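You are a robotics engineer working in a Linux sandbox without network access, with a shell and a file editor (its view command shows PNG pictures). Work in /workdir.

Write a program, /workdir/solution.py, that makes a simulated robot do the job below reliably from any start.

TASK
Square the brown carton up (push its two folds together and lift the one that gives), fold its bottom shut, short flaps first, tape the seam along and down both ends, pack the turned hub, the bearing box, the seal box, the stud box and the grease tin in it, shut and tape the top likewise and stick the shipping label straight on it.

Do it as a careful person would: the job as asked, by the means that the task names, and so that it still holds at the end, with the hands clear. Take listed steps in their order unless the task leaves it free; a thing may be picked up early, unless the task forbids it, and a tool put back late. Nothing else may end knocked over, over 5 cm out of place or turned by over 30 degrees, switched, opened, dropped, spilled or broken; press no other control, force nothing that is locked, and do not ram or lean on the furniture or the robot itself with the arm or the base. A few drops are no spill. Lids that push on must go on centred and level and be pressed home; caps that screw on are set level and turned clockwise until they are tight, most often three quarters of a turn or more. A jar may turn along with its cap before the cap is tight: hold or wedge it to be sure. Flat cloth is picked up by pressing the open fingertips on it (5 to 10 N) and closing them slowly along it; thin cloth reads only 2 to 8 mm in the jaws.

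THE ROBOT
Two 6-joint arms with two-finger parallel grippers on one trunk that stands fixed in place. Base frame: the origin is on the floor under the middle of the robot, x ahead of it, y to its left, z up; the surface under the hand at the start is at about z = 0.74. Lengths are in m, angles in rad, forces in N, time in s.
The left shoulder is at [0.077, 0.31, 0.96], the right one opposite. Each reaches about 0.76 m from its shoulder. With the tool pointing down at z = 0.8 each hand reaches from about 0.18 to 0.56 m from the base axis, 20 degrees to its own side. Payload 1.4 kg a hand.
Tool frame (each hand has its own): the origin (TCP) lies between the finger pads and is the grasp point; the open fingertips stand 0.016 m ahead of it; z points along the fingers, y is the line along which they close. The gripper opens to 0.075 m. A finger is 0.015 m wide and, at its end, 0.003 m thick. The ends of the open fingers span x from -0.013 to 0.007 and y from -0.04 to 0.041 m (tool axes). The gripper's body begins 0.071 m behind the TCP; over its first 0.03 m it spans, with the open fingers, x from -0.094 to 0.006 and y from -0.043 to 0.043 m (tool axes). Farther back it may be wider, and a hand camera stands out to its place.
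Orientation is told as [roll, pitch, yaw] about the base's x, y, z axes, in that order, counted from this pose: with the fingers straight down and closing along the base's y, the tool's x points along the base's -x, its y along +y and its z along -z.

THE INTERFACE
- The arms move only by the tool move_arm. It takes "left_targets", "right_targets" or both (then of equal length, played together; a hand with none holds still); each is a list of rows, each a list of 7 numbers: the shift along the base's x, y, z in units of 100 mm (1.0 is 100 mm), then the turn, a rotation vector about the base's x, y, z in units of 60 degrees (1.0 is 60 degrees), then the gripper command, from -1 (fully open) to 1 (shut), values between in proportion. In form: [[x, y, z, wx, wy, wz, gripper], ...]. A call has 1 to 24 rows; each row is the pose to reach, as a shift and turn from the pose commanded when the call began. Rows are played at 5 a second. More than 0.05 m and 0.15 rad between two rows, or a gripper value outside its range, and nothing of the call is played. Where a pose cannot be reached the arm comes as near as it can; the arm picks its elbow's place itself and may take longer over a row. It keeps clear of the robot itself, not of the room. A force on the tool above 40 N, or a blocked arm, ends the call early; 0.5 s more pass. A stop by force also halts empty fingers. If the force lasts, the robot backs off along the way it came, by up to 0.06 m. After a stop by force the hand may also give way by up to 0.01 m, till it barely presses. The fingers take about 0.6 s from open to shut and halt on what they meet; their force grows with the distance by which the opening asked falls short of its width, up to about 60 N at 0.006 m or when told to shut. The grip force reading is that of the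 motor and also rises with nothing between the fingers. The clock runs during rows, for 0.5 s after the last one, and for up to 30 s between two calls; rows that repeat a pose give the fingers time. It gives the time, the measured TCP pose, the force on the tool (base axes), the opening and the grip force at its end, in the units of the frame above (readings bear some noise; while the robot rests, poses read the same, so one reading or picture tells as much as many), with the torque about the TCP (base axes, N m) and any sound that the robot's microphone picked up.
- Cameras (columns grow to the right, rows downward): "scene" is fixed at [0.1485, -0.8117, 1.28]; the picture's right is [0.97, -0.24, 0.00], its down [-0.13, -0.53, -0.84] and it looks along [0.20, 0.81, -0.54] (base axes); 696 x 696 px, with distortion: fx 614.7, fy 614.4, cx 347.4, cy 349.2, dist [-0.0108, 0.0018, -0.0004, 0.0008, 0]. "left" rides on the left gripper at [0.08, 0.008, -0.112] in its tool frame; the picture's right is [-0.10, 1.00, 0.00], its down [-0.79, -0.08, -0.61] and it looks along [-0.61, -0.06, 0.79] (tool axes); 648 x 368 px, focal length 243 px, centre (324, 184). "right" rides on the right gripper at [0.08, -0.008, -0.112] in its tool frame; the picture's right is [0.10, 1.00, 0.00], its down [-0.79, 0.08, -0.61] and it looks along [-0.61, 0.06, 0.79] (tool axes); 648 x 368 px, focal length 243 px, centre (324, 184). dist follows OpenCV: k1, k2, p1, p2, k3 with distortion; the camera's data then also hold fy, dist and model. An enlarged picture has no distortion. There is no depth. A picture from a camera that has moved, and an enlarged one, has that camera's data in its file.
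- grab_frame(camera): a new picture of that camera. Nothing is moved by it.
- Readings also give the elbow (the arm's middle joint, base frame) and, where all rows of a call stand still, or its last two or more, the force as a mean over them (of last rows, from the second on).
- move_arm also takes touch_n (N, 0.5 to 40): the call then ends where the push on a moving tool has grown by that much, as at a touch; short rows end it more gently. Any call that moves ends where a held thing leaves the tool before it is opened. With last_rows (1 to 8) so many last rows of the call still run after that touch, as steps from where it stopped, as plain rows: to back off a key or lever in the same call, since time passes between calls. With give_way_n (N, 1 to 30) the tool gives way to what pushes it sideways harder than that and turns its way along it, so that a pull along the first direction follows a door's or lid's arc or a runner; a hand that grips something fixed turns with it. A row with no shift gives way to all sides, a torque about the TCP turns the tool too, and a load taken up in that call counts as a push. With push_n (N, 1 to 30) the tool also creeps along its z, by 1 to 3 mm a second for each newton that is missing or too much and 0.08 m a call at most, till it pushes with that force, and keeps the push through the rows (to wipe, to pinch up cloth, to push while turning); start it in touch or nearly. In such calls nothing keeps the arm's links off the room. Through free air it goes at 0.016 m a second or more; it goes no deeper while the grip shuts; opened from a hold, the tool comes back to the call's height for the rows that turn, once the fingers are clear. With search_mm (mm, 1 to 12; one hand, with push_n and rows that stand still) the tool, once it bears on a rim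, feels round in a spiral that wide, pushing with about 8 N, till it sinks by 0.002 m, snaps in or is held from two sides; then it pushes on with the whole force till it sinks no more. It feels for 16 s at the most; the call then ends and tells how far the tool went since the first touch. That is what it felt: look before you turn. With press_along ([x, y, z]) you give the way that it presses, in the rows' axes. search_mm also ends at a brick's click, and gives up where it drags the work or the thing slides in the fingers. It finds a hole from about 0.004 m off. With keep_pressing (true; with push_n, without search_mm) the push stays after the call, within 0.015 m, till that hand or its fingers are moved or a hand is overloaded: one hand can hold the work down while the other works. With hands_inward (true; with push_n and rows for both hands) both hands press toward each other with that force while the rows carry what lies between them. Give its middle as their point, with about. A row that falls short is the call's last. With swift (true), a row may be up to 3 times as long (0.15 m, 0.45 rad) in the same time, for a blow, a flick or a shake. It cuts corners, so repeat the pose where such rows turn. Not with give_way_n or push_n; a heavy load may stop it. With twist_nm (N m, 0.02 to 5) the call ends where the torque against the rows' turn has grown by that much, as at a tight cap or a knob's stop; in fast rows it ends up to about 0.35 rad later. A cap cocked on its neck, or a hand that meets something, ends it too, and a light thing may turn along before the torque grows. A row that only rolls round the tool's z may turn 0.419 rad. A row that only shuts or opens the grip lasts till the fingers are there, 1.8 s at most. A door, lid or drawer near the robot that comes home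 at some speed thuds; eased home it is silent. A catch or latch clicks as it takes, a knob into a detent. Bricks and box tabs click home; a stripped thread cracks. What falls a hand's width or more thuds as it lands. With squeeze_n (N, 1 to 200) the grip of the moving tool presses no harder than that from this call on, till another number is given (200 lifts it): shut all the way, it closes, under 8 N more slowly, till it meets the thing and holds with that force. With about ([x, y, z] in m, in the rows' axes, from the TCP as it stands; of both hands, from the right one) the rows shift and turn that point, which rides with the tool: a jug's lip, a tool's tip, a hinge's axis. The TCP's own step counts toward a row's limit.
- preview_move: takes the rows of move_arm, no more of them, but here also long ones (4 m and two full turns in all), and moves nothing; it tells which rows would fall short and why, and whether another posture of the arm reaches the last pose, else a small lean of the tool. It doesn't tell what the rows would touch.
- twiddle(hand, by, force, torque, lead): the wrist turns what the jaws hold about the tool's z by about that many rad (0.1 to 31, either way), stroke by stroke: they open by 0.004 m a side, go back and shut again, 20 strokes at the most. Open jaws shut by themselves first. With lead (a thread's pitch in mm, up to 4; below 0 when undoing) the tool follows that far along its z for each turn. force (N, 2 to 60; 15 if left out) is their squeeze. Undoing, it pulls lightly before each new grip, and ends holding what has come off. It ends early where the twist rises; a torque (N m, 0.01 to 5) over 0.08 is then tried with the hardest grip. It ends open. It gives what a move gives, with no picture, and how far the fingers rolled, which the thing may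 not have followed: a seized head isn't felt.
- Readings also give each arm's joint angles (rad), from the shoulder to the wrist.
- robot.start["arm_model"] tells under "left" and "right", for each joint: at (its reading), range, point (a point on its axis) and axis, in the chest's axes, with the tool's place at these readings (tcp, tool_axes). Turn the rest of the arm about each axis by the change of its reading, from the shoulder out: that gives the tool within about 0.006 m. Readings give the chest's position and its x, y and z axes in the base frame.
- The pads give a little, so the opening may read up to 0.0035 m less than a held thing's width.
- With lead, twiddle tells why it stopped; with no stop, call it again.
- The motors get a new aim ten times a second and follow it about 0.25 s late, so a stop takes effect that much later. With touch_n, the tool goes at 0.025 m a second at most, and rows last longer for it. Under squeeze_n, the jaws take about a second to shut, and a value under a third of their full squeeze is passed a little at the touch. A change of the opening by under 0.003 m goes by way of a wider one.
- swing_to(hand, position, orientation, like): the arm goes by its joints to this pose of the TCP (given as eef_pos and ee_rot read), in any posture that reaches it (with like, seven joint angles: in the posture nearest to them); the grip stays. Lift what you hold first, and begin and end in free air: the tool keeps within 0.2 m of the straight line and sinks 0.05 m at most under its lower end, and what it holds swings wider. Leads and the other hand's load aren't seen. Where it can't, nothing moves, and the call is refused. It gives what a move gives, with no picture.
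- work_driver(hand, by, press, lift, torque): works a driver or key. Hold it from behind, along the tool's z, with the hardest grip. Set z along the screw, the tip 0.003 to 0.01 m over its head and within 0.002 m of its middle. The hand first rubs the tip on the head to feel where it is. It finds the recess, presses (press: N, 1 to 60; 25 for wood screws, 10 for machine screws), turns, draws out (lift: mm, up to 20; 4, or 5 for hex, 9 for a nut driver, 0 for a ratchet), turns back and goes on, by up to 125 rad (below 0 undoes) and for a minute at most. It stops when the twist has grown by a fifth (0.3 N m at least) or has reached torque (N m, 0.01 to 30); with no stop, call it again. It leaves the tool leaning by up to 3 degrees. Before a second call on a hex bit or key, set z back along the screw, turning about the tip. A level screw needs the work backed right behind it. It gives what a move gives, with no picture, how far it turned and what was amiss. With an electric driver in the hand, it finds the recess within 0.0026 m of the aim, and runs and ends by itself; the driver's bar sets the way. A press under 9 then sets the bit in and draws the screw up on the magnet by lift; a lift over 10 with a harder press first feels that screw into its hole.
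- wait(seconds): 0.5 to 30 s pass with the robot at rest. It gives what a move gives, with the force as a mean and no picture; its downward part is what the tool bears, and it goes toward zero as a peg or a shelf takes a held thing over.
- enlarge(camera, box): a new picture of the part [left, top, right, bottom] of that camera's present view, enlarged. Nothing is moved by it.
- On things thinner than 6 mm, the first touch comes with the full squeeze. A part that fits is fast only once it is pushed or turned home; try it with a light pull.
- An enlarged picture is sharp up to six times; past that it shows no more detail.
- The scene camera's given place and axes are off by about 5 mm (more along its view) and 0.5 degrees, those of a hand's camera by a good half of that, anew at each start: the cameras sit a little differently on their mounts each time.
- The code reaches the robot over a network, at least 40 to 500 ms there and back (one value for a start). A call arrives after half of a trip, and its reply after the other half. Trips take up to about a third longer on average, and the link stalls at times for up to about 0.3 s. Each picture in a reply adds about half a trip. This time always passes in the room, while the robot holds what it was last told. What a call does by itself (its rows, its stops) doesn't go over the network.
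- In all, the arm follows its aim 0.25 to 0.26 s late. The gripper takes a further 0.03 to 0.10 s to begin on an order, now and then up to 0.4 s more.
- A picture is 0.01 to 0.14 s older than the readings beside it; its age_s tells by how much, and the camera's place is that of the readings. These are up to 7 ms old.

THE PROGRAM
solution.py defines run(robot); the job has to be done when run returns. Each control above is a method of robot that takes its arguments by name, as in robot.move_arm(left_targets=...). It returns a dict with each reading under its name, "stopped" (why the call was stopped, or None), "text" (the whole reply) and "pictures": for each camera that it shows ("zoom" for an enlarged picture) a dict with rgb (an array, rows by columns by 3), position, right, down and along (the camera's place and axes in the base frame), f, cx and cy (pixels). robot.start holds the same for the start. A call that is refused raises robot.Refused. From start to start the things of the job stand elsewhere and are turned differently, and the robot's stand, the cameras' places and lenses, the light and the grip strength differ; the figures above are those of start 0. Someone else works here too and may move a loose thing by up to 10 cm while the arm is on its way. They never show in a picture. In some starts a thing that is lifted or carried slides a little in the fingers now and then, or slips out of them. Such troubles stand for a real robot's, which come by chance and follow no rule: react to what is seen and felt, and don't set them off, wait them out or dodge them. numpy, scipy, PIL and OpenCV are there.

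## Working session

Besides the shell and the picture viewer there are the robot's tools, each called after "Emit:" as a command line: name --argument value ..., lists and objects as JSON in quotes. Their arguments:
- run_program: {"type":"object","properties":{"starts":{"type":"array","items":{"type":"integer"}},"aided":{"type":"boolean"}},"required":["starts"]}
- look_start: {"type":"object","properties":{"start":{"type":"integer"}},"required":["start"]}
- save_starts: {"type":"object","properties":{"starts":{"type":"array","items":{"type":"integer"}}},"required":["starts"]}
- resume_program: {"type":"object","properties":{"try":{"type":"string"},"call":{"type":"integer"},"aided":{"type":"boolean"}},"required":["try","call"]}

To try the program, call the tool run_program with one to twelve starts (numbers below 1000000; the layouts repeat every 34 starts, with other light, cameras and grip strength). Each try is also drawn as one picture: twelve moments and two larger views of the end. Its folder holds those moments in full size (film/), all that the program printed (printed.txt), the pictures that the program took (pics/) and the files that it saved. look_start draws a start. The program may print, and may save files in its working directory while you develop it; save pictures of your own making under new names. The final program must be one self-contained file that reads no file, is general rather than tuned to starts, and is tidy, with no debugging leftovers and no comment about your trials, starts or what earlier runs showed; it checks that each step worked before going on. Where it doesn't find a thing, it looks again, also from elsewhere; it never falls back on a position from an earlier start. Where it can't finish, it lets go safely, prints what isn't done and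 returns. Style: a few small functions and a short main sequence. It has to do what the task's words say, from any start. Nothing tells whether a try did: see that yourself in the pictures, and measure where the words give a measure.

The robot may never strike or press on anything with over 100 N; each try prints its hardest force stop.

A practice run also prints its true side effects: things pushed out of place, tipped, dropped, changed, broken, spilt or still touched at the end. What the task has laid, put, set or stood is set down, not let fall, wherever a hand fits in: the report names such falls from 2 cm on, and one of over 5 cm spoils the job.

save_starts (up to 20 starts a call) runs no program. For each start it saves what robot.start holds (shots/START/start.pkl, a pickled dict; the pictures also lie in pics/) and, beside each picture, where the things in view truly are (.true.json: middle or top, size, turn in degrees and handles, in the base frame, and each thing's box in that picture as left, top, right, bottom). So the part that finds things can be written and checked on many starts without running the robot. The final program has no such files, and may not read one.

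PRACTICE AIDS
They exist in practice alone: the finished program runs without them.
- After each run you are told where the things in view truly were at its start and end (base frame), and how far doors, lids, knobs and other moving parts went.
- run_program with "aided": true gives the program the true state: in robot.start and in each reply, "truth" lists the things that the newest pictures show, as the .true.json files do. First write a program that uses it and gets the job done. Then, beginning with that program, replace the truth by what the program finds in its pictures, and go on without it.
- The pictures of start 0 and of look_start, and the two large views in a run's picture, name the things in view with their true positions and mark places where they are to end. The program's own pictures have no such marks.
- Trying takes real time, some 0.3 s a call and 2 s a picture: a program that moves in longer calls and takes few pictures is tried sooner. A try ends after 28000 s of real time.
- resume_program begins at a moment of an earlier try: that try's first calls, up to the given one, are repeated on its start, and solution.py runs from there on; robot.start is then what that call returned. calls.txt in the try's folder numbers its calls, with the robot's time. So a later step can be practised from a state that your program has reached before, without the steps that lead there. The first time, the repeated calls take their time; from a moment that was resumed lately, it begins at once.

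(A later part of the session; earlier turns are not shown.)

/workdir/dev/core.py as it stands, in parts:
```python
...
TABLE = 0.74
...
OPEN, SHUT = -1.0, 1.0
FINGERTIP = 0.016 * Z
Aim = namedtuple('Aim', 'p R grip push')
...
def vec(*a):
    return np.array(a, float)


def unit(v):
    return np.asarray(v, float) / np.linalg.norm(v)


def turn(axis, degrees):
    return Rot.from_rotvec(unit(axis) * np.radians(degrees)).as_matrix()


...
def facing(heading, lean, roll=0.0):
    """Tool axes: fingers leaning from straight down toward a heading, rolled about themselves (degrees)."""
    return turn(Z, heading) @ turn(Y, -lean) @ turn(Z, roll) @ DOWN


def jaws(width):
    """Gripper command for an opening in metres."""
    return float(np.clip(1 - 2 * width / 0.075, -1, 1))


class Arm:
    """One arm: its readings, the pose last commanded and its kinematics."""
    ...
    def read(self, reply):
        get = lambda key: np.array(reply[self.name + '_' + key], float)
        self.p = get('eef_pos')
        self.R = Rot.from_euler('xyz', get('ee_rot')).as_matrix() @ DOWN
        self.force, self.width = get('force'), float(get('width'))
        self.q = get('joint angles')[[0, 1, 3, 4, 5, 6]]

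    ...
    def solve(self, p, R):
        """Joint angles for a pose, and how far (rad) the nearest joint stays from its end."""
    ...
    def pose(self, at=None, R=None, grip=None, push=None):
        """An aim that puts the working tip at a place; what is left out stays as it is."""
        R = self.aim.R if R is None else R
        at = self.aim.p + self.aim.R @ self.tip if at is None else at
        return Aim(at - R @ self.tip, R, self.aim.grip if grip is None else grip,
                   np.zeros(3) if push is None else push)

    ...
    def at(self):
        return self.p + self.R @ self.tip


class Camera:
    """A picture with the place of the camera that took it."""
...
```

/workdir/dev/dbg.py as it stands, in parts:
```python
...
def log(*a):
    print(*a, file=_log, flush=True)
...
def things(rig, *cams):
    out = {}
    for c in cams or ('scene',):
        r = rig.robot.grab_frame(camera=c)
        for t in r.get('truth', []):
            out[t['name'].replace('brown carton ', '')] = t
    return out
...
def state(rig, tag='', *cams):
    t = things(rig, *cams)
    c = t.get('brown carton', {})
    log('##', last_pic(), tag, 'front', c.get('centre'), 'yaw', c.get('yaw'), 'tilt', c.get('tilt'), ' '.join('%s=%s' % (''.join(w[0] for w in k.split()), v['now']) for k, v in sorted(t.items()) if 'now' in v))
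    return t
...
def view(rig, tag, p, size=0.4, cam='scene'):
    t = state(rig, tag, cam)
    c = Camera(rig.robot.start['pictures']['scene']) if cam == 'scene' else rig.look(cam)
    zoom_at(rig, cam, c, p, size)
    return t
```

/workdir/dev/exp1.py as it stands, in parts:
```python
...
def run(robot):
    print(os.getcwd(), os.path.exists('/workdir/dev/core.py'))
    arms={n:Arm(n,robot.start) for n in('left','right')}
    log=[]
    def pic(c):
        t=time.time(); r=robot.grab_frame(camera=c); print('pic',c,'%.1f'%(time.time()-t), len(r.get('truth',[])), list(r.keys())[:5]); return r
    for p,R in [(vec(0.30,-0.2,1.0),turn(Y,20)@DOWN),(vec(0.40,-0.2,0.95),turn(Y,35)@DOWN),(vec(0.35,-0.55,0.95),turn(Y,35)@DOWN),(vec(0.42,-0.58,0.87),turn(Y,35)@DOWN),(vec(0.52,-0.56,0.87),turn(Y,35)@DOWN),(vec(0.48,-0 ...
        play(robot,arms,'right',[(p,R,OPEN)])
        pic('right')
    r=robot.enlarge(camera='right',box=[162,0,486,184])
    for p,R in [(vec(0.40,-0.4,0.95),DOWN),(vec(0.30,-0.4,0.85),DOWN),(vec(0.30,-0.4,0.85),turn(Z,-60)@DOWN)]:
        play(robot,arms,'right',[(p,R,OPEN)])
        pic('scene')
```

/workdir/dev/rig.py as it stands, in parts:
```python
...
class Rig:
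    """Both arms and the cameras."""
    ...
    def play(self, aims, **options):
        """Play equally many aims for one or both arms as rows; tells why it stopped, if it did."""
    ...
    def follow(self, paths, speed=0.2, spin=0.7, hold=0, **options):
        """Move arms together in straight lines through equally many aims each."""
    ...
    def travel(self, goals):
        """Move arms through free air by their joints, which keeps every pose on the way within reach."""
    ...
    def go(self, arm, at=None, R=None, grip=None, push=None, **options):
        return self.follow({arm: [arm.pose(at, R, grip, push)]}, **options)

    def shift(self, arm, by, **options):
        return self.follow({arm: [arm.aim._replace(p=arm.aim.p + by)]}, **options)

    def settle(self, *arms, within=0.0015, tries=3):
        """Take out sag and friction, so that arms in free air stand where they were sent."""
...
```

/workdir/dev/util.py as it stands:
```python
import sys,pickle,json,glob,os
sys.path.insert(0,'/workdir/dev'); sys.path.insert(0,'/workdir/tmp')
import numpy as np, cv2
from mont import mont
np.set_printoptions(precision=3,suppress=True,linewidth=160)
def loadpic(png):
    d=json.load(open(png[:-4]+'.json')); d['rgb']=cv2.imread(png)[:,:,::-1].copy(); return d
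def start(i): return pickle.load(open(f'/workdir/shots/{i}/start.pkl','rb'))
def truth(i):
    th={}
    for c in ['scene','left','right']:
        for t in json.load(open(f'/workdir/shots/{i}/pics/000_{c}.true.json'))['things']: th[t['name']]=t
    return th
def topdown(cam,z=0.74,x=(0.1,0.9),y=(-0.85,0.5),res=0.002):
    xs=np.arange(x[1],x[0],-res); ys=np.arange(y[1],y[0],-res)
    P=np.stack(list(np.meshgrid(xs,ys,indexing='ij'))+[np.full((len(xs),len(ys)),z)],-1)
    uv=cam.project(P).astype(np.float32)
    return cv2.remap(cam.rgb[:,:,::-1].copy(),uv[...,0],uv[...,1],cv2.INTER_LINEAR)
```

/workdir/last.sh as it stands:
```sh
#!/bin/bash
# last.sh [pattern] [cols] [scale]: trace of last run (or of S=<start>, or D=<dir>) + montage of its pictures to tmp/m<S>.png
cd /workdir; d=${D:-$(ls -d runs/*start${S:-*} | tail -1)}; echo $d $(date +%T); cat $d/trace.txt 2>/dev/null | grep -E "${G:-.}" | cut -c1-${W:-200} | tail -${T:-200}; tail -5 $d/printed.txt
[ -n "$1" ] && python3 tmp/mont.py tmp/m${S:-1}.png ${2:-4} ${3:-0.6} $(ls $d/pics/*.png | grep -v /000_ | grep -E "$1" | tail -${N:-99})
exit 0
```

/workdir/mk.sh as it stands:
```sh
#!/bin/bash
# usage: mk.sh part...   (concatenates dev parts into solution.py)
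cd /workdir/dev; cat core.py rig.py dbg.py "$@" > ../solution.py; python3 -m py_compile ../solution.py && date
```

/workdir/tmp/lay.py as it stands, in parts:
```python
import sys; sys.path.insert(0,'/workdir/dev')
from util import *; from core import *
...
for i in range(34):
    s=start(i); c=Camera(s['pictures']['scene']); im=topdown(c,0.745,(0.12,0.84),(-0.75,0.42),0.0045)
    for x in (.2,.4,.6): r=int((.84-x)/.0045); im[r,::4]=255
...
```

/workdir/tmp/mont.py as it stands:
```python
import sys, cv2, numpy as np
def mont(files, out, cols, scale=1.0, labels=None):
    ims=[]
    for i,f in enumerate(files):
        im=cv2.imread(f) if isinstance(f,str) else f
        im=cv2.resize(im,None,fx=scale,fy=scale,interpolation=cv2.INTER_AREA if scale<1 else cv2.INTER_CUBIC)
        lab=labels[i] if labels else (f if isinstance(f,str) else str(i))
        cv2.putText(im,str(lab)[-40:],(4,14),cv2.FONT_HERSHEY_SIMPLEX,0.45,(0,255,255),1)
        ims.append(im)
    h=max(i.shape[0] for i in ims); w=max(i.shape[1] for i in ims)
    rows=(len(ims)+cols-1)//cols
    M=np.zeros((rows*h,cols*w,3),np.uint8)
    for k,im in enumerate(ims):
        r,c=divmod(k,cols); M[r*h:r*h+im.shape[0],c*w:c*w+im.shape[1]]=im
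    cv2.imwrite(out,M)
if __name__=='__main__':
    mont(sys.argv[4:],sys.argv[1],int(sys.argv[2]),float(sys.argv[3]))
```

View /workdir/tmp/m41.png

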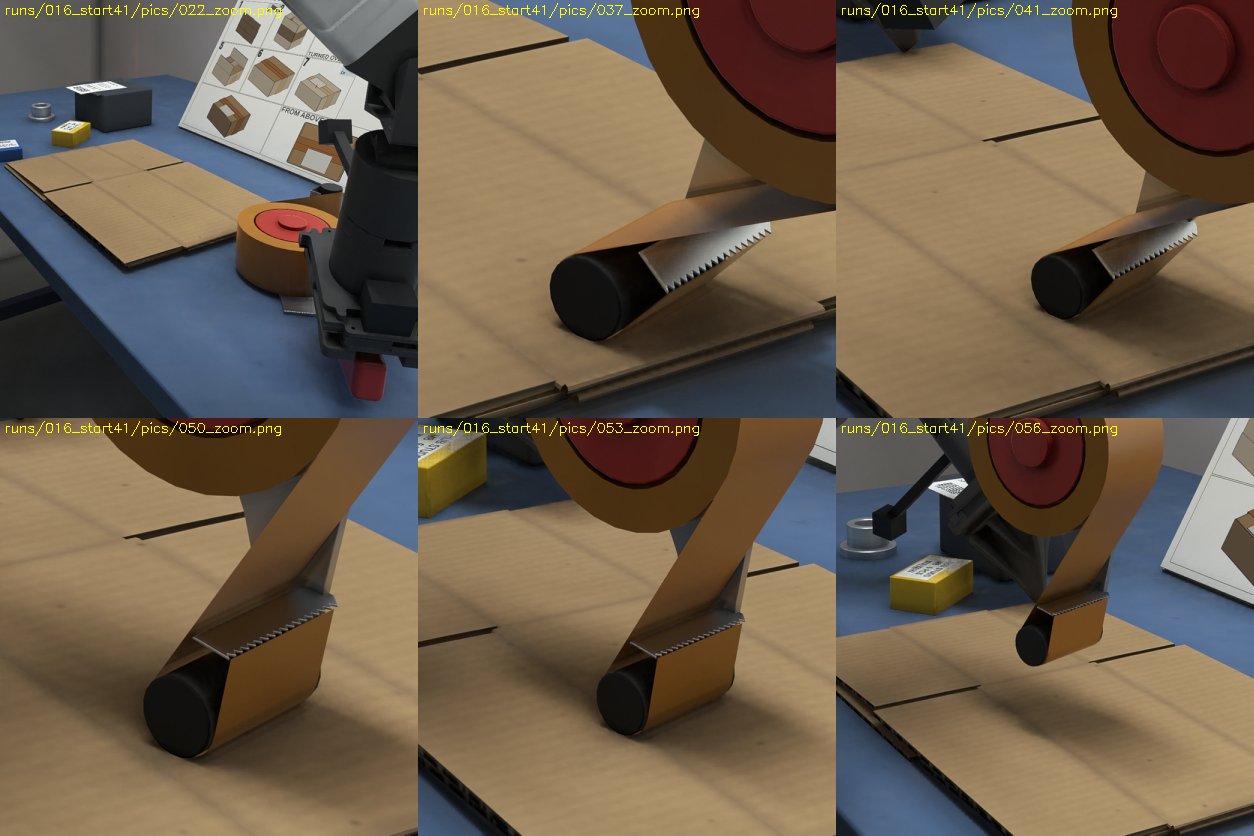

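View /workdir/tmp/m75.png

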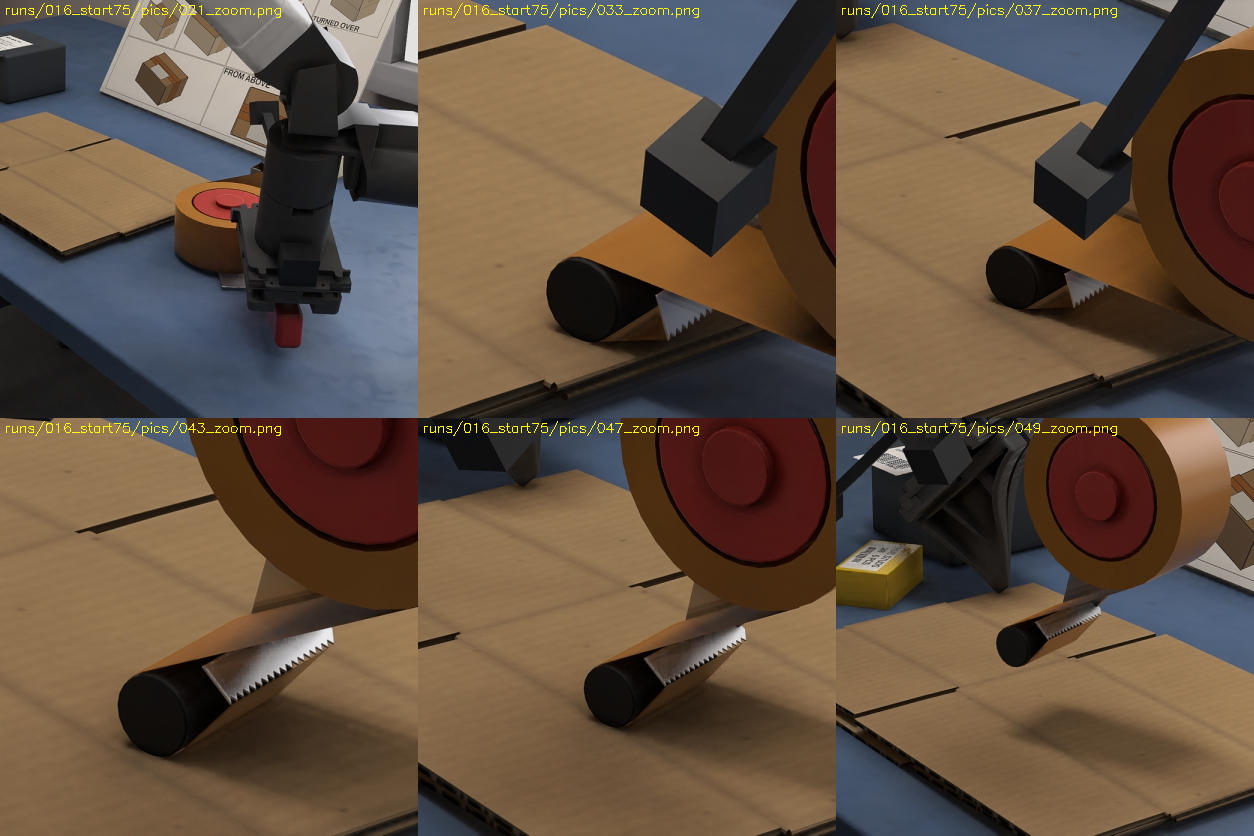

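```bash
cd /workdir
cat tmp/lay.py; python3 - <<'E'
import sys; sys.path.insert(0,'/workdir/dev')
from util import *
exec(open('/workdir/dev/core.py').read())
ims=[]
for i in range(34):
    c=Camera(start(i)['pictures']['scene']); im=topdown(c,x=(0.15,0.85),y=(-0.8,0.4),res=0.004)
    for x in (.3,.4,.5,.6,.7): cv2.line(im,(0,int((.85-x)/.004)),(8,int((.85-x)/.004)),(0,255,255),1)
    cv2.circle(im,(100,int((.85-.4)/.004)),2,(0,0,255),-1); cv2.circle(im,(150,int((.85-.4)/.004)),2,(0,0,255),-1)
    cv2.putText(im,str(i),(12,14),0,.5,(0,255,255),1); ims.append(im[:175,:300])
ims+= [0*ims[0]]
cv2.imwrite('tmp/lay.png',np.vstack([np.hstack(ims[k:k+5]) for k in range(0,35,5)]))
E
```

```text
import sys; sys.path.insert(0,'/workdir/dev')
from util import *; from core import *
ims=[]
for i in range(34):
    s=start(i); c=Camera(s['pictures']['scene']); im=topdown(c,0.745,(0.12,0.84),(-0.75,0.42),0.0045)
    for x in (.2,.4,.6): r=int((.84-x)/.0045); im[r,::4]=255
    for y in (0,-.3): k=int((.42-y)/.0045); im[::4,k]=255
    cv2.putText(im,str(i),(2,14),0,.5,(0,255,255),1); ims.append(im)
ims+=[ims[0]*0]*2
cv2.imwrite('tmp/a.png',np.vstack([np.hstack(ims[k:k+6]) for k in range(0,36,6)]))
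```

View /workdir/tmp/lay.png

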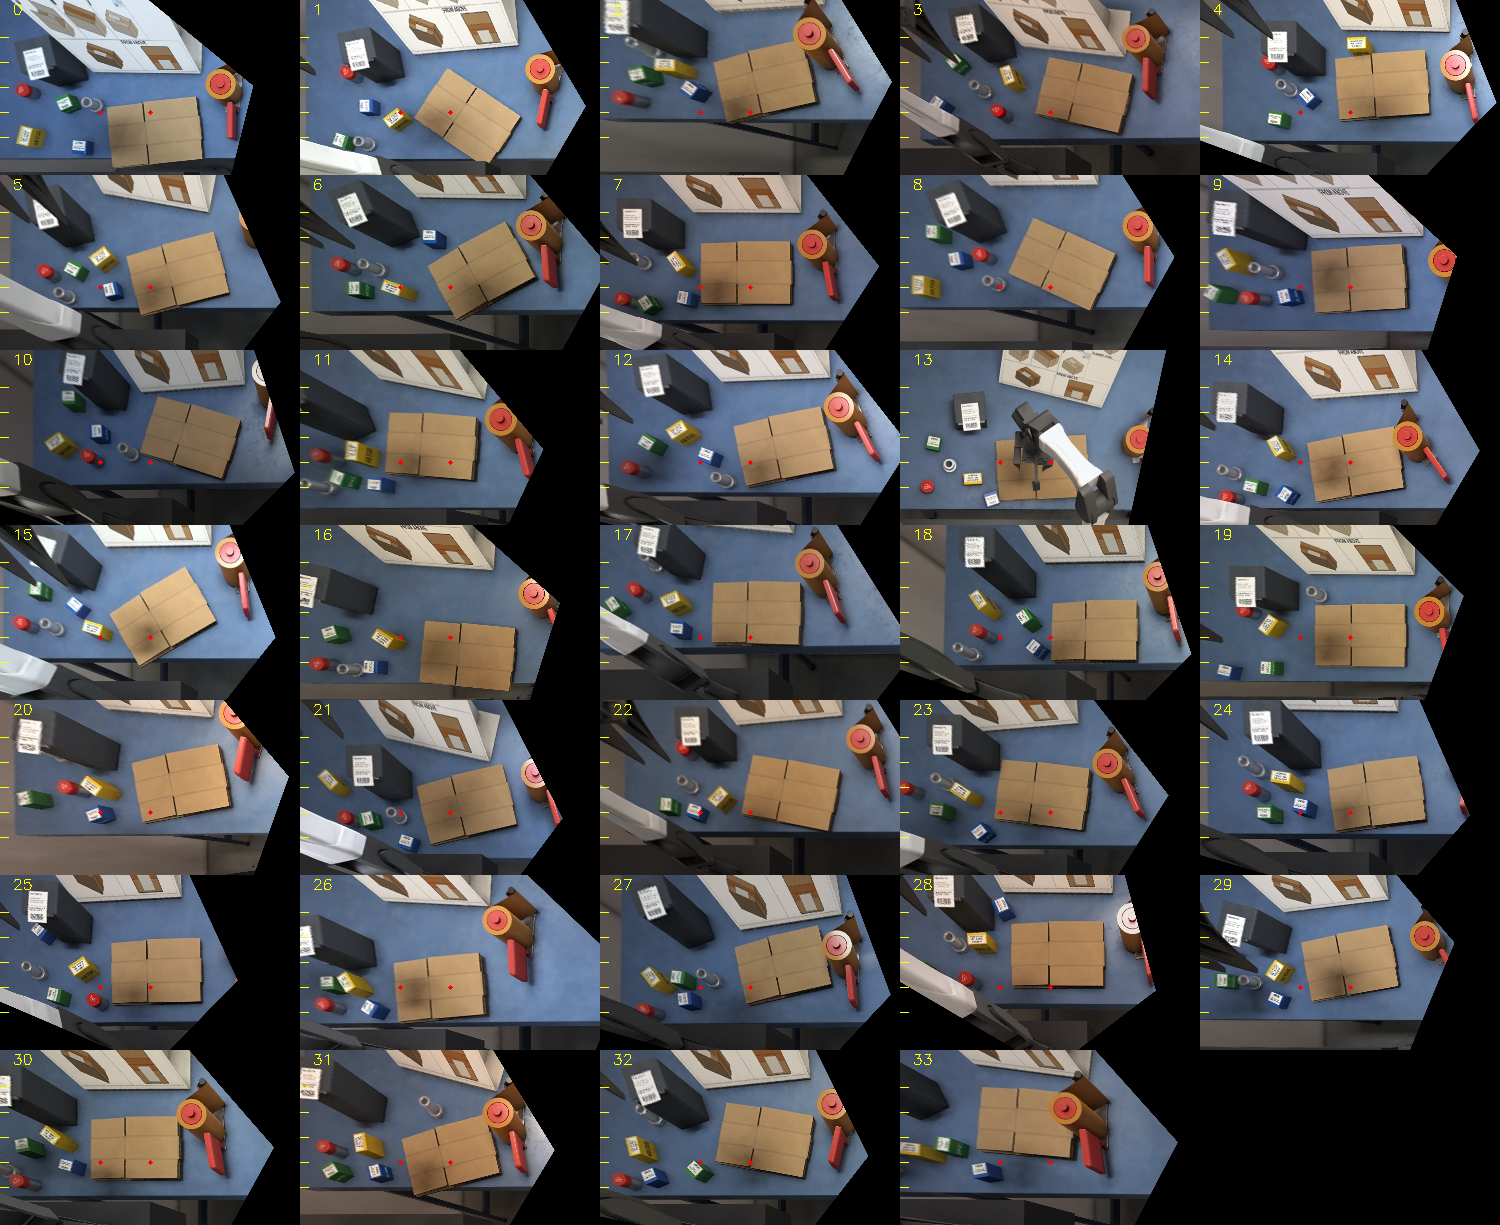

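```bash
cd /workdir; cat > tmp/r3.py <<'E'
import sys; sys.path.insert(0,'/workdir/dev')
from util import *
exec(open('/workdir/dev/core.py').read())
L,R=Arm('left',start(7)),Arm('right',start(7))
def m(arm,at,Rm): return arm.solve(at-0.016*Rm[:,2],Rm)[1]
for cx in (.36,.44,.51):
 for cy in (-.08,-.15):
  for d in (-70,):
    a=turn(Z,d)@X; n=np.cross(Z,a); c=vec(cx,cy,.903)
    print('box',cx,cy,d)
    for arm,s,opts in ((L,-1,[(d,30),(d,45),(d+20,40),(d+30,45)]),(R,1,[(60,30),(60,45),(75,45),(90,45),(45,40)])):
        print('  short',arm.name,[(o,round(min(m(arm,c+s*a*(.102-.055*np.sin(t))+Z*.055*np.cos(t),facing(*o)) for t in np.radians([-30,0,45,90,135])),2)) for o in opts])
    for arm,s,opts in ((L,-1,[(d,45),(d+30,45),(d+45,50)]),(L,1,[(d,45),(d,60),(d+20,50)]),(R,1,[(60,45),(75,45),(90,45),(45,40)]),(R,-1,[(60,45),(75,45),(30,30)])):
        print('  long',arm.name,s,[(o,round(min(m(arm,c+s*n*(.074-.055*np.sin(t))+Z*.055*np.cos(t),facing(*o)) for t in np.radians([-30,0,45,90])),2)) for o in opts])
E
python3 tmp/r3.py
```

```text
box 0.36 -0.08 -70
  short left [((-70, 30), 0.75), ((-70, 45), 0.87), ((-50, 40), 0.92), ((-40, 45), 0.82)]
  short right [((60, 30), 0.65), ((60, 45), 0.69), ((75, 45), 0.63), ((90, 45), 0.32), ((45, 40), 0.69)]
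  long left -1 [((-70, 45), 1.17), ((-40, 45), 1.12), ((-25, 50), 0.92)]
  long left 1 [((-70, 45), 0.99), ((-70, 60), 0.94), ((-50, 50), 1.08)]
  long right 1 [((60, 45), 0.84), ((75, 45), 0.89), ((90, 45), 0.6), ((45, 40), 0.88)]
  long right -1 [((60, 45), 0.62), ((75, 45), 0.7), ((30, 30), 0.78)]
box 0.36 -0.15 -70
  short left [((-70, 30), 0.73), ((-70, 45), 1.04), ((-50, 40), 1.05), ((-40, 45), 1.02)]
  short right [((60, 30), 0.54), ((60, 45), 0.69), ((75, 45), 0.4), ((90, 45), 0.1), ((45, 40), 0.65)]
  long left -1 [((-70, 45), 1.11), ((-40, 45), 1.01), ((-25, 50), 0.89)]
  long left 1 [((-70, 45), 0.75), ((-70, 60), 1.08), ((-50, 50), 1.03)]
  long right 1 [((60, 45), 0.77), ((75, 45), 0.78), ((90, 45), 0.47), ((45, 40), 0.78)]
  long right -1 [((60, 45), 0.61), ((75, 45), 0.62), ((30, 30), 0.72)]
box 0.44 -0.08 -70
  short left [((-70, 30), 0.65), ((-70, 45), 1.04), ((-50, 40), 1.04), ((-40, 45), 1.03)]
  short right [((60, 30), 0.55), ((60, 45), 0.85), ((75, 45), 0.54), ((90, 45), 0.17), ((45, 40), 0.93)]
  long left -1 [((-70, 45), 1.09), ((-40, 45), 1.11), ((-25, 50), 1.04)]
  long left 1 [((-70, 45), 0.47), ((-70, 60), 0.9), ((-50, 50), 0.9)]
  long right 1 [((60, 45), 0.91), ((75, 45), 0.67), ((90, 45), 0.19), ((45, 40), 0.88)]
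  long right -1 [((60, 45), 0.83), ((75, 45), 0.88), ((30, 30), 0.82)]
box 0.44 -0.15 -70
  short left [((-70, 30), 0.56), ((-70, 45), 1.06), ((-50, 40), 1.0), ((-40, 45), 1.15)]
  short right [((60, 30), 0.46), ((60, 45), 0.68), ((75, 45), 0.33), ((90, 45), -0.04), ((45, 40), 0.83)]
  long left -1 [((-70, 45), 0.81), ((-40, 45), 0.82), ((-25, 50), 0.84)]
  long left 1 [((-70, 45), -0.2), ((-70, 60), 0.74), ((-50, 50), 0.56)]
  long right 1 [((60, 45), 0.89), ((75, 45), 0.6), ((90, 45), 0.16), ((45, 40), 0.91)]
  long right -1 [((60, 45), 0.81), ((75, 45), 0.69), ((30, 30), 0.81)]
box 0.51 -0.08 -70
  short left [((-70, 30), 0.41), ((-70, 45), 0.92), ((-50, 40), 0.95), ((-40, 45), 1.13)]
  short right [((60, 30), 0.35), ((60, 45), 0.72), ((75, 45), 0.35), ((90, 45), -0.22), ((45, 40), 0.83)]
  long left -1 [((-70, 45), 0.76), ((-40, 45), 0.9), ((-25, 50), 1.0)]
  long left 1 [((-70, 45), -0.42), ((-70, 60), 0.4), ((-50, 50), 0.3)]
  long right 1 [((60, 45), 0.26), ((75, 45), -0.3), ((90, 45), -0.61), ((45, 40), 0.22)]
  long right -1 [((60, 45), 1.02), ((75, 45), 0.81), ((30, 30), 0.78)]
box 0.51 -0.15 -70
  short left [((-70, 30), -0.27), ((-70, 45), 0.69), ((-50, 40), 0.63), ((-40, 45), 0.85)]
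  short right [((60, 30), 0.27), ((60, 45), 0.57), ((75, 45), 0.13), ((90, 45), -0.32), ((45, 40), 0.74)]
  long left -1 [((-70, 45), 0.29), ((-40, 45), 0.44), ((-25, 50), 0.56)]
  long left 1 [((-70, 45), -0.66), ((-70, 60), -0.21), ((-50, 50), -0.31)]
  long right 1 [((60, 45), 0.45), ((75, 45), -0.23), ((90, 45), -0.56), ((45, 40), 0.49)]
  long right -1 [((60, 45), 0.91), ((75, 45), 0.65), ((30, 30), 0.79)]
```

```bash
cd /workdir; cat > dev/st.py <<'E'
def heading(v): return np.degrees(np.arctan2(v[1],v[0]))
def sincos(d): return np.sin(np.radians(d)),np.cos(np.radians(d))
def true_flat(rig):
    c=things(rig)['brown carton']; e2=-turn(Z,c['yaw'])@X
    return vec(*c['centre'][:2],TABLE),np.cross(e2,Z),e2
def true_box(rig,end,*cams):
    t=things(rig,*cams); ps=[]; a=None
    for k,v in t.items():
        if k.endswith(end+' flap') and k.split()[0] in ('front','back'):
            a=vec(*v['axis']); a*=-np.sign(a[1]); break
    n=np.cross(Z,a); 
    for k,v in t.items():
        if k.endswith(end+' flap') and k.split()[0] in ('front','back'):
            p=vec(*v['pivot']); out=np.cross(Z,vec(*v['axis'])); ps.append(p+0.074*unit(np.cross(vec(*v['axis']),Z))); log(k,p,v['axis'])
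    log('box',ps,heading(a))
    return np.mean(ps,0),unit(a*vec(1,1,0)),unit(n)
def square(rig):
    L,R=rig.left,rig.right
    o,e1,e2=true_flat(rig); h=heading(e1)
    RL,RR=facing(h,30,-90),facing(h+85,35,-90)
    lip=o-0.137*e1-0.02*e2; fold=o-0.275*e2-0.02*e1
    rig.travel({L:L.pose(lip+0.1*Z,RL,SHUT),R:R.pose(fold+0.1*Z,RR,SHUT)})
    rig.follow({L:[L.pose(lip+0.02*Z)],R:[R.pose(fold+0.02*Z)]},speed=.1); rig.settle(L,R)
    rig.follow({L:[L.pose(lip,push=-2*Z)],R:[R.pose(fold,push=-2*Z)]},speed=.03,hold=1)
    z0,zr=L.at[2],R.at[2]
    rig.go(R,fold+(zr+0.01-TABLE)*Z)
    lip[2]=z0
    for k in range(3):
        rig.go(L,lip+0.02*Z); rig.go(L,lip+0.004*Z,speed=.03); rig.settle(L,within=.001)
        lip=lip+0.025*e1
        rig.go(L,lip+0.005*Z,speed=.03); lip=vec(*L.at[:2],z0)
        rig.go(L,lip+0.002*Z,push=-13*Z,speed=.03,spin=.15,hold=1)
        if L.at[2]<z0+0.004: break
        lip=lip-0.015*e1; rig.go(L,L.at+0.01*Z)
    state(rig,'press'); o,e1,e2=true_flat(rig)
    fold=o-0.275*e2-0.025*e1; fold[2]=zr
    rig.go(R,fold+0.01*Z); rig.go(R,fold,push=-Z,speed=.04); rig.go(R,fold+0.024*e2,push=2*e2-Z,speed=.04,hold=1)
    hinge=R.at+0.148*e2
    arc=lambda a,r: hinge+r*(sincos(a)[0]*Z-sincos(a)[1]*e2)
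    rig.follow({R:[R.pose(arc(a,.148),push=2*e2+Z) for a in range(5,61,5)]},speed=.08); state(rig,'60')
    rig.follow({R:[R.pose(arc(a,.135),push=2*e2) for a in range(70,141,10)]},speed=.1,hold=1); state(rig,'140')
    rig.follow({R:[R.pose(arc(a,.135)) for a in range(130,69,-10)]+[R.pose(arc(60,.15))]},speed=.12)
    rig.follow({L:[L.pose(L.at+0.01*Z),L.pose(L.at+0.05*Z-0.04*e1)],R:[R.pose(arc(60,.16)),R.pose(arc(60,.2))]},speed=.1)
    return state(rig,'squared')
def tip_up(rig,end,goal):
    L,R=rig.left,rig.right
    t=things(rig); f=t['back %s flap'%end] if 'back %s flap'%end in t else None
    o,e1,e2=true_flat(rig); hinge=vec(*f['pivot'])
    L.tip=np.zeros(3); g=hinge-0.055*e1+0.02*e2; R0=facing(heading(e1)-55,88,-90)
    rig.go(L,L.at+0.05*Z+0.05*e2)
    rig.travel({L:L.pose(g-0.08*R0[:,2],R0,OPEN),R:R.pose(vec(.36,-.45,.95),facing(0,20))}); rig.settle(L)
    rig.go(L,g,speed=.1); rig.settle(L); rig.go(L,grip=SHUT,hold=3)
    pivot=o+0.121*e1; last=pivot+turn(e2,90)@(g-pivot); move=goal-(pivot+0.076*e1); path=[]
    for a in range(10,91,10):
        T=turn(e2,a); path.append(L.pose(pivot+T@(g-pivot)+move*min(1,a/50)+0.02*Z*min(1,a/40),T@R0))
    L.load=(1.0,np.zeros(3))
    rig.follow({L:path},speed=.15); rig.settle(L); view(rig,'hanging',vec(.43,-.15,.87),.45)
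    rig.shift(L,-0.022*Z,speed=.04); L.load=None; rig.go(L,grip=jaws(.03),hold=2); rig.shift(L,-0.07*L.R[:,2],speed=.1); L.tip=FINGERTIP
    view(rig,'standing',vec(.43,-.15,.87),.45)
def fold(rig,end):
    L,R=rig.left,rig.right
    c,a,n=true_box(rig,end); d=heading(a); rim=c-0.004*Z
    RL,RR=facing(d+8,32),facing(d+165,32)
    def arc(out,half,deg,r=.055,base=rim): return base+half*out+r*(sincos(deg)[1]*Z-sincos(deg)[0]*out)
    both=lambda degs,**k: rig.follow({L:[L.pose(arc(-a,.104,x)) for x in degs],R:[R.pose(arc(a,.104,x)+.01*n) for x in degs]},**k)
    rig.shift(L,.04*Z)
    rig.travel({L:L.pose(arc(-a,.15,0,.11),RL,SHUT),R:R.pose(arc(a,.17,0,.06)+.01*n,RR,SHUT)})
    both([-30]); rig.settle(L,R); both(range(-20,61,10),speed=.06); view(rig,'short 60',c,.4)
    both(range(70,141,10),speed=.06); view(rig,'short 140',c,.4)
    both(range(120,-21,-20),speed=.1); view(rig,'short free',c,.4)
    RL,RR=facing(d+30,50),facing(d+150,45)
    pl=lambda x,r=.055: arc(-n,.076,x,r,c)-.02*a
    pr=lambda x,r=.055: arc(n,.076,x,r,c)+.02*a
    rig.follow({L:[L.pose(arc(-a,.14,0,.09)),L.pose(pl(-30,.06)-.12*a+.04*Z,RL),L.pose(pl(-30,.06)+.04*Z),L.pose(pl(-30,.06))],
                R:[R.pose(arc(a,.14,0,.09)),R.pose(pr(0,.11)+.06*a,RR),R.pose(pr(-15,.11)),R.pose(pr(-30,.06))]},speed=.12); rig.settle(L,R)
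    view(rig,'long 0',c,.4)
    both=lambda degs,**k: rig.follow({L:[L.pose(pl(x)) for x in degs],R:[R.pose(pr(x)) for x in degs]},**k)
    both(range(-20,51,10),speed=.06); view(rig,'long 50',c,.4)
    both(range(60,101,10),speed=.06); view(rig,'long 100',c,.4)
    rig.follow({L:[L.pose(pl(x)) for x in (70,50,30,10)]+[L.pose(pl(10,.1)-.08*a)],R:[R.pose(pr(x)) for x in (70,50,30,10)]+[R.pose(pr(10,.1)+.08*a)]},speed=.1); view(rig,'long free',c,.4)
E
cat > dev/e.py <<'E'
def run(robot):
    rig=Rig(robot)
    t=square(rig)
    if t.get('right wall',{}).get('now',0)<50: return
    tip_up(rig,'bottom',vec(.44,-.16,TABLE))
    fold(rig,'bottom')
E
./mk.sh st.py e.py
```

```text
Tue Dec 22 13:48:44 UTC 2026
```

Emit:
run_program --starts '[7,41]' --aided true

```text
start 7: the program ran to its end; ended at 80 s after 68 calls; force stops 0; side effects: none; picture: runs/017_start7/film.png
truly, at the start (base frame, m): brown carton middle [0.45, -0.125, 0.742], turned -90.0 degrees; turned hub middle [0.49, 0.199, 0.755], turned 74.0 degrees; brown carton inside top [0.41, -0.125, 0.818], turned -90.0 degrees; bearing box middle [0.346, 0.024, 0.75], turned 169.0 degrees; seal box middle [0.321, 0.172, 0.751], turned 34.0 degrees; stud box middle [0.478, 0.04, 0.754], turned -144.0 degrees; grease tin middle [0.338, 0.253, 0.753], turned -25.0 degrees; shipping label middle [0.568, 0.11, 0.815], turned -90.0 degrees; brown carton left bottom flap middle [0.37, -0.095, 0.748], turned to 0.0 degrees (shut 90.0, open 0.0); brown carton front bottom flap middle [0.366, -0.125, 0.742], turned to 0.0 degrees (shut 90.0, open 0.0); brown carton left wall middle [0.45, -0.095, 0.748], turned to 2.0 degrees (shut 90.0, open 0.0); brown carton back bottom flap middle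 [0.366, -0.275, 0.751], turned to 0.0 degrees (shut 90.0, open 0.0); brown carton right bottom flap middle [0.37, -0.305, 0.744], turned to -0.0 degrees (shut 90.0, open 0.0); brown carton back wall middle [0.45, -0.275, 0.751], turned to 178.0 degrees (shut 90.0, open 0.0); brown carton left top flap middle [0.53, -0.095, 0.748], turned to 0.0 degrees (shut 90.0, open 0.0); brown carton front top flap middle [0.534, -0.125, 0.742], turned to 0.0 degrees (shut 90.0, open 0.0)
truly, at the end (base frame, m): brown carton middle [0.315, -0.152, 0.861], turned -17.0 degrees; turned hub middle [0.49, 0.199, 0.755], turned 74.0 degrees; brown carton inside top [0.337, -0.079, 0.901], turned -17.0 degrees; bearing box middle [0.346, 0.027, 0.75], turned 171.0 degrees; seal box middle [0.321, 0.172, 0.751], turned 34.0 degrees; stud box middle [0.478, 0.044, 0.754], turned -146.0 degrees; grease tin middle [0.338, 0.253, 0.753], turned -25.0 degrees; shipping label middle [0.568, 0.11, 0.815], turned -90.0 degrees; brown carton back bottom flap middle [0.439, -0.062, 0.945], turned to 0.3 degrees (shut 90.0, open 0.0); brown carton left bottom flap middle [0.276, -0.076, 0.941], turned to 1.1 degrees (shut 90.0, open 0.0); brown carton front bottom flap middle [0.315, -0.153, 0.945], turned to -1.4 degrees (shut 90.0, open 0.0); brown carton right bottom flap middle [0.478, -0.138, 0.941], turned to 1.4 degrees (shut 90.0, open 0.0); brown carton back wall middle [0.439, -0.062, 0.861], turned to 128.2 degrees (shut 90.0, open 0.0); brown carton left wall middle [0.275, -0.076, 0.861], turned to 51.8 degrees (shut 90.0, open 0.0); brown carton right wall middle [0.479, -0.139, 0.861], turned to 51.8 degrees (shut 90.0, open 0.0); brown carton left top flap middle [0.276, -0.076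, 0.782], turned to 0.8 degrees (shut 90.0, open 0.0)
truly, parts that move: brown carton left bottom flap turns from 90 (shut) to 0 (open) degrees: 0 at the start, 0 to 11.4 on the way, 1.1 at the end; brown carton front bottom flap turns from 90 (shut) to 0 (open) degrees: 0 at the start, -7.4 to 0.3 on the way, -1.4 at the end; brown carton left wall turns from 90 (shut) to 0 (open) degrees: 2 at the start, 2 to 76.7 on the way, 51.8 at the end; brown carton back bottom flap turns from 90 (shut) to 0 (open) degrees: 0 at the start, -5.8 to 8 on the way, 0.3 at the end; brown carton right bottom flap turns from 90 (shut) to 0 (open) degrees: -0 at the start, -1.1 to 9.4 on the way, 1.4 at the end; brown carton back wall turns from 90 (shut) to 0 (open) degrees: 178 at the start, 45 to 178 on the way, 128.2 at the end; brown carton left top flap turns from 90 (shut) to 0 (open) degrees: 0 at the start, 0 to 1 on the way, 0.8 at the end; brown carton front top flap turns from 90 (shut) to 0 (open) degrees: 0 at the start, -0.2 to 0.3 on the way, -0.2 at the end

start 41: the program ran to its end; ended at 103 s after 71 calls; force stops 0; side effects: kit carton front bottom is still touched; picture: runs/017_start41/film.png
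truly, at the start (base frame, m): brown carton middle [0.45, -0.125, 0.742], turned -90.0 degrees; turned hub middle [0.49, 0.199, 0.755], turned 74.0 degrees; brown carton inside top [0.41, -0.125, 0.818], turned -90.0 degrees; bearing box middle [0.346, 0.024, 0.75], turned 169.0 degrees; seal box middle [0.321, 0.172, 0.751], turned 34.0 degrees; stud box middle [0.478, 0.04, 0.754], turned -144.0 degrees; grease tin middle [0.338, 0.253, 0.753], turned -25.0 degrees; shipping label middle [0.568, 0.11, 0.815], turned -90.0 degrees; brown carton left bottom flap middle [0.37, -0.095, 0.748], turned to 0.0 degrees (shut 90.0, open 0.0); brown carton front bottom flap middle [0.366, -0.125, 0.742], turned to 0.0 degrees (shut 90.0, open 0.0); brown carton back bottom flap middle [0.366, -0.275, 0.751], turned to 0.0 degrees (shut 90.0, open 0.0); brown carton left wall middle [0.45, -0.095, 0.748], turned to 2.0 degrees (shut 90.0, open 0.0); brown carton right bottom flap middle [0.37, -0.305, 0.744], turned to -0.0 degrees (shut 90.0, open 0.0); brown carton back wall middle [0.45, -0.275, 0.751], turned to 178.0 degrees (shut 90.0, open 0.0); brown carton right wall middle [0.45, -0.305, 0.744], turned to 2.0 degrees (shut 90.0, open 0.0); brown carton left top flap middle [0.53, -0.095, 0.748], turned to 0.0 degrees (shut 90.0, open 0.0)
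truly, at the end (base frame, m): brown carton middle [0.381, -0.267, 0.861], turned -31.0 degrees; turned hub middle [0.49, 0.199, 0.755], turned 74.0 degrees; bearing box middle [0.345, 0.028, 0.75], turned 172.0 degrees; seal box middle [0.321, 0.172, 0.751], turned 34.0 degrees; stud box middle [0.479, 0.044, 0.754], turned -146.0 degrees; grease tin middle [0.338, 0.253, 0.753], turned -25.0 degrees; shipping label middle [0.568, 0.11, 0.815], turned -90.0 degrees; brown carton front bottom flap middle [0.377, -0.274, 0.945], turned to -0.9 degrees (shut 90.0, open 0.0); brown carton right bottom flap middle [0.537, -0.294, 0.946], turned to 1.1 degrees (shut 90.0, open 0.0); brown carton back bottom flap middle [0.515, -0.205, 0.955], turned to -1.4 degrees (shut 90.0, open 0.0); brown carton right wall middle [0.541, -0.289, 0.866], turned to 56.3 degrees (shut 90.0, open 0.0); brown carton back wall middle [0.518, -0.2, 0.871], turned to 123.7 degrees (shut 90.0, open 0.0); brown carton left bottom flap middle [0.356, -0.184, 0.946], turned to 1.4 degrees (shut 90.0, open 0.0); brown carton left wall middle [0.359, -0.178, 0.866], turned to 56.3 degrees (shut 90.0, open 0.0); brown carton front top flap middle [0.384, -0.262, 0.778], turned to -0.3 degrees (shut 90.0, open 0.0); brown carton right top flap middle [0.544, -0.284, 0.786], turned to -0.0 degrees (shut 90.0, open 0.0)
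truly, parts that move: brown carton left bottom flap turns from 90 (shut) to 0 (open) degrees: 0 at the start, 0 to 11.9 on the way, 1.4 at the end; brown carton front bottom flap turns from 90 (shut) to 0 (open) degrees: 0 at the start, -8.2 to 0.6 on the way, -0.9 at the end; brown carton back bottom flap turns from 90 (shut) to 0 (open) degrees: 0 at the start, -6.3 to 2.3 on the way, -1.4 at the end; brown carton left wall turns from 90 (shut) to 0 (open) degrees: 2 at the start, 2 to 79.4 on the way, 56.3 at the end; brown carton right bottom flap turns from 90 (shut) to 0 (open) degrees: -0 at the start, -0 to 9.3 on the way, 1.1 at the end; brown carton back wall turns from 90 (shut) to 0 (open) degrees: 178 at the start, 45 to 178 on the way, 123.7 at the end; brown carton right wall turns from 90 (shut) to 0 (open) degrees: 2 at the start, 2 to 135 on the way, 56.3 at the end; brown carton left top flap turns from 90 (shut) to 0 (open) degrees: 0 at the start, 0 to 0.7 on the way, 0.7 at the end
```

```bash
cd /workdir; S=7 W=150 ./last.sh zoom 4 0.5 | grep -v "^back\|^front"
```

```text
runs/017_start7 13:50:55
L t4 at 312,-144,841 e -1,1,1 d 0,0,0 F 0,3,0 w0.2 
R t4 at 432,-401,841 e 2,-1,1 d 0,0,0 F -4,2,0 w0.2 
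L t6 at 313,-145,763 e 0,0,3 d -1,0,0 F 0,0,0 w0.2 
R t6 at 430,-401,763 e 0,-1,3 d 0,0,0 F 0,-1,0 w0.2 
L t7 at 313,-145,759 e 0,0,-1 d 0,0,0 F -1,0,-1 w0.2 
R t7 at 430,-401,760 e 0,-1,0 d 0,0,0 F 0,1,1 w0.2 
L t8 at 312,-143,745 e -1,2,5 d 1,1,0 F -1,3,5 w0.2 
R t8 at 433,-399,750 e 3,1,10 d 0,-1,0 F -3,1,7 w0.2 
R t9 at 431,-398,756 e 1,2,-4 d 1,0,0 F -1,1,0 w0.2 
L t10 at 313,-143,753 e 0,2,-12 d 1,0,0 F -2,5,0 w0.2 
L t11 at 313,-145,749 e 0,0,0 d 0,0,0 F -1,2,1 w0.2 
L t13 at 337,-146,749 e -1,-1,0 d 0,0,0 F -1,2,0 w0.2 
L t16 at 334,-147,744 e -3,-1,-2 d 0,1,0 F 0,1,14 w0.2 
## 013 press front [0.462, -0.128, 0.742] yaw -92.0 tilt 0 bbf=0.0 bw=178.0 fbf=-0.1 lbf=0.1 lw=2.0 rbf=-0.0 rw=2.0
R t18 at 428,-398,756 e 0,4,-4 d 1,0,0 F -3,1,1 w0.2 
R t19 at 428,-400,755 e 1,2,5 d 0,0,0 F 0,1,4 w0.2 
R t20 at 428,-381,748 e 0,-3,-2 d 0,-1,0 F -2,-2,3 w0.2 
R t24 at 431,-305,874 e 1,2,-2 d 1,0,0 F 2,-2,0 w0.2 
## 020 60 front [0.462, -0.128, 0.742] yaw -92.0 tilt 0 bbf=0.0 bw=119.7 fbf=-0.1 lbf=0.1 lw=60.3 rbf=-0.0 rtf=-0.0 rw=60.3
R t28 at 438,-126,852 e 2,5,17 d 3,0,0 F 0,-4,6 w0.2 
## 022 140 front [0.462, -0.128, 0.742] yaw -92.0 tilt 0 bbf=-0.7 btf=0.0 bw=45.0 fbf=-0.6 ftf=0.3 rbf=-0.0 rtf=-0.0 rw=135.0
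R t30 at 433,-304,877 e 3,4,-1 d 0,0,0 F -2,1,0 w0.2 
L t32 at 296,-146,788 e 2,-1,-6 d 0,0,0 F 1,0,0 w0.2 
R t32 at 430,-330,918 e 0,3,-3 d 0,0,0 F -2,0,-1 w0.2 
## 025 squared front [0.462, -0.128, 0.742] yaw -92.0 tilt 0 bbf=-0.7 bw=103.4 fbf=-0.1 lbf=1.3 lw=76.6 rbf=-0.0 rtf=-0.0 rw=76.6
L t34 at 290,-96,846 e 1,0,-6 d 0,0,0 F 1,-2,0 w0.2 
L t39 at 319,-75,879 e 2,-3,-14 d 5,4,1 F 0,-1,0 w74.3  left hand out of reach, approached as far as the arm can:row 24 (row 24: joint 4 at its end (1
R t39 at 360,-448,949 e 0,2,-1 d 1,0,0 F 1,0,1 w0.2  left hand out of reach, approached as far as the arm can:row 24 (row 24: joint 4 at its end (1 is
L t40 at 360,-137,893 e -1,2,2 d 0,0,0 F -1,2,1 w74.3 
L t41 at 361,-139,890 e 0,0,-1 d 0,0,0 F -2,1,1 w74.3 
L t43 at 363,-145,907 e 2,-6,16 d -2,-2,0 F 0,0,2 w2.6 
L t47 at 477,-181,1030 e -38,-4,48 d -4,-15,0 F -2,2,1 w2.6  left hand out of reach, approached as far as the arm can:row 16 (row 16: the arm is stret
## 036 hanging front [0.35, -0.145, 0.865] yaw -96.0 tilt 81 bbf=2.6 btf=0.0 bw=109.3 fbf=0.2 lbf=1.3 lw=70.7 rbf=-0.0 rw=70.7
L t48 at 469,-177,986 e -7,5,-22 d 3,4,0 F 4,-3,2 w2.8 
L t50 at 470,-178,984 e -7,4,-24 d 2,4,0 F 0,-1,0 w29.6 
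L t51 at 469,-121,1025 e -4,2,-22 d 2,3,0 F 1,-1,1 w29.6 
## 041 standing front [0.336, -0.135, 0.861] yaw -95.0 tilt 90 bbf=0.4 bw=112.5 fbf=0.2 lbf=1.2 ltf=0.9 lw=67.5 rbf=-1.1 rw=67.5
box [array([ 0.4  , -0.198,  0.907]), array([ 0.41 , -0.141,  0.907])] -94.57392125990086
L t52 at 471,-135,1063 e -4,2,-16 d 1,3,0 F -4,3,-3 w29.6 
L t55 at 409,-19,989 e -8,1,-24 d 1,4,0 F 2,-1,0 w0.1 
R t55 at 401,-342,964 e 0,-2,1 d 0,0,0 F -3,1,-1 w0.2 
L t56 at 409,-33,931 e -7,5,-20 d 1,4,1 F 3,-2,2 w0.1 
R t56 at 403,-303,949 e -1,-1,-1 d 0,0,0 F 2,-1,0 w0.2 
L t57 at 414,-37,942 e -1,2,-8 d 1,1,0 F -3,1,-1 w0.1 
R t57 at 403,-301,949 e -2,0,-2 d 0,0,0 F 0,0,-1 w0.2 
L t58 at 414,-39,948 e -1,0,-3 d 0,0,0 F 0,0,0 w0.1 
R t58 at 404,-301,950 e 0,1,0 d 0,0,0 F 1,-1,1 w0.2 
L t59 at 415,-39,951 e 0,-1,0 d 0,0,0 F 0,0,0 w0.1 
L t61 at 414,-99,957 e 5,14,27 d 0,-2,2 F -2,8,6 w0.1 
R t61 at 424,-243,942 e 13,-16,12 d -3,-3,-2 F 0,-5,4 w0.2 
## 052 short 60 front [0.377, -0.143, 0.861] yaw -69.0 tilt 90 bbf=-5.8 bw=140.1 fbf=-7.4 lbf=11.4 ltf=0.9 lw=39.9 rbf=9.4 rw=39.9
L t63 at 418,-115,887 e 8,-14,26 d -4,-3,0 F 1,1,5 w0.1 
R t63 at 421,-233,874 e 11,5,13 d 1,-3,0 F 0,0,3 w0.2 
## 055 short 140 front [0.36, -0.122, 0.861] yaw -45.0 tilt 90 bbf=-1.9 btf=-0.9 bw=175.7 fbf=-1.6 lbf=2.0 lw=4.3 rbf=2.3 rw=4.3
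L t66 at 416,-49,956 e 1,-2,2 d 1,0,0 F 2,-2,1 w0.1 
R t66 at 408,-291,959 e 2,1,4 d -1,0,0 F 0,0,-1 w0.2 
## 058 short free front [0.34, -0.149, 0.861] yaw -27.0 tilt 90 bbf=0.7 bw=139.8 fbf=0.3 lbf=1.1 ltf=0.8 lw=40.2 rbf=0.8 rw=40.2
L t70 at 302,-152,988 e 1,-11,29 d -4,-2,0 F 1,-2,3 w0.1 
R t70 at 513,-198,959 e 4,0,0 d 0,0,0 F 2,0,0 w0.2 
L t71 at 298,-137,944 e -3,4,-15 d 3,1,0 F 1,-1,2 w0.1 
R t71 at 509,-199,959 e 0,-1,0 d 0,0,0 F 3,0,1 w0.2 
L t72 at 300,-139,952 e -1,2,-7 d 1,0,0 F 3,-3,1 w0.1 
L t72 at 303,-139,955 e 2,2,-3 d 0,0,0 F 0,0,0 w0.1 
## 065 long 0 front [0.336, -0.159, 0.861] yaw -21.0 tilt 90 bbf=0.7 bw=131.2 fbf=-0.7 lbf=1.1 ltf=0.8 lw=48.8 rbf=0.8 rw=48.8
L t75 at 372,-144,941 e 0,2,-1 d 0,0,0 F -4,4,-2 w0.1 
R t75 at 442,-193,947 e 5,0,5 d 0,-1,0 F 3,0,2 w0.2 
## 068 long 50 front [0.328, -0.152, 0.861] yaw -22.0 tilt 90 bbf=0.5 bw=131.8 fbf=-0.7 ftf=-0.2 lbf=1.1 lw=48.2 rbf=2.2 rw=48.2
L t76 at 376,-146,901 e -9,2,4 d 0,1,-1 F -2,-1,3 w0.1 
R t76 at 442,-195,910 e 17,-4,12 d -1,-4,-1 F 5,-1,2 w0.2 
## 071 long 100 front [0.315, -0.154, 0.861] yaw -16.0 tilt 89 bbf=0.3 bw=128.4 fbf=-2.5 ftf=-0.2 lbf=1.1 lw=51.6 rbf=2.7 rw=51.6
L t79 at 358,-65,1002 e 4,0,-4 d 0,0,0 F 2,-1,0 w0.1 
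R t79 at 456,-271,1008 e 0,2,3 d -1,-1,0 F -1,1,-1 w0.2 
## 074 long free front [0.315, -0.152, 0.861] yaw -17.0 tilt 90 bbf=0.3 bw=128.2 fbf=-1.4 lbf=1.1 ltf=0.8 lw=51.8 rbf=1.4 rw=51.8
```

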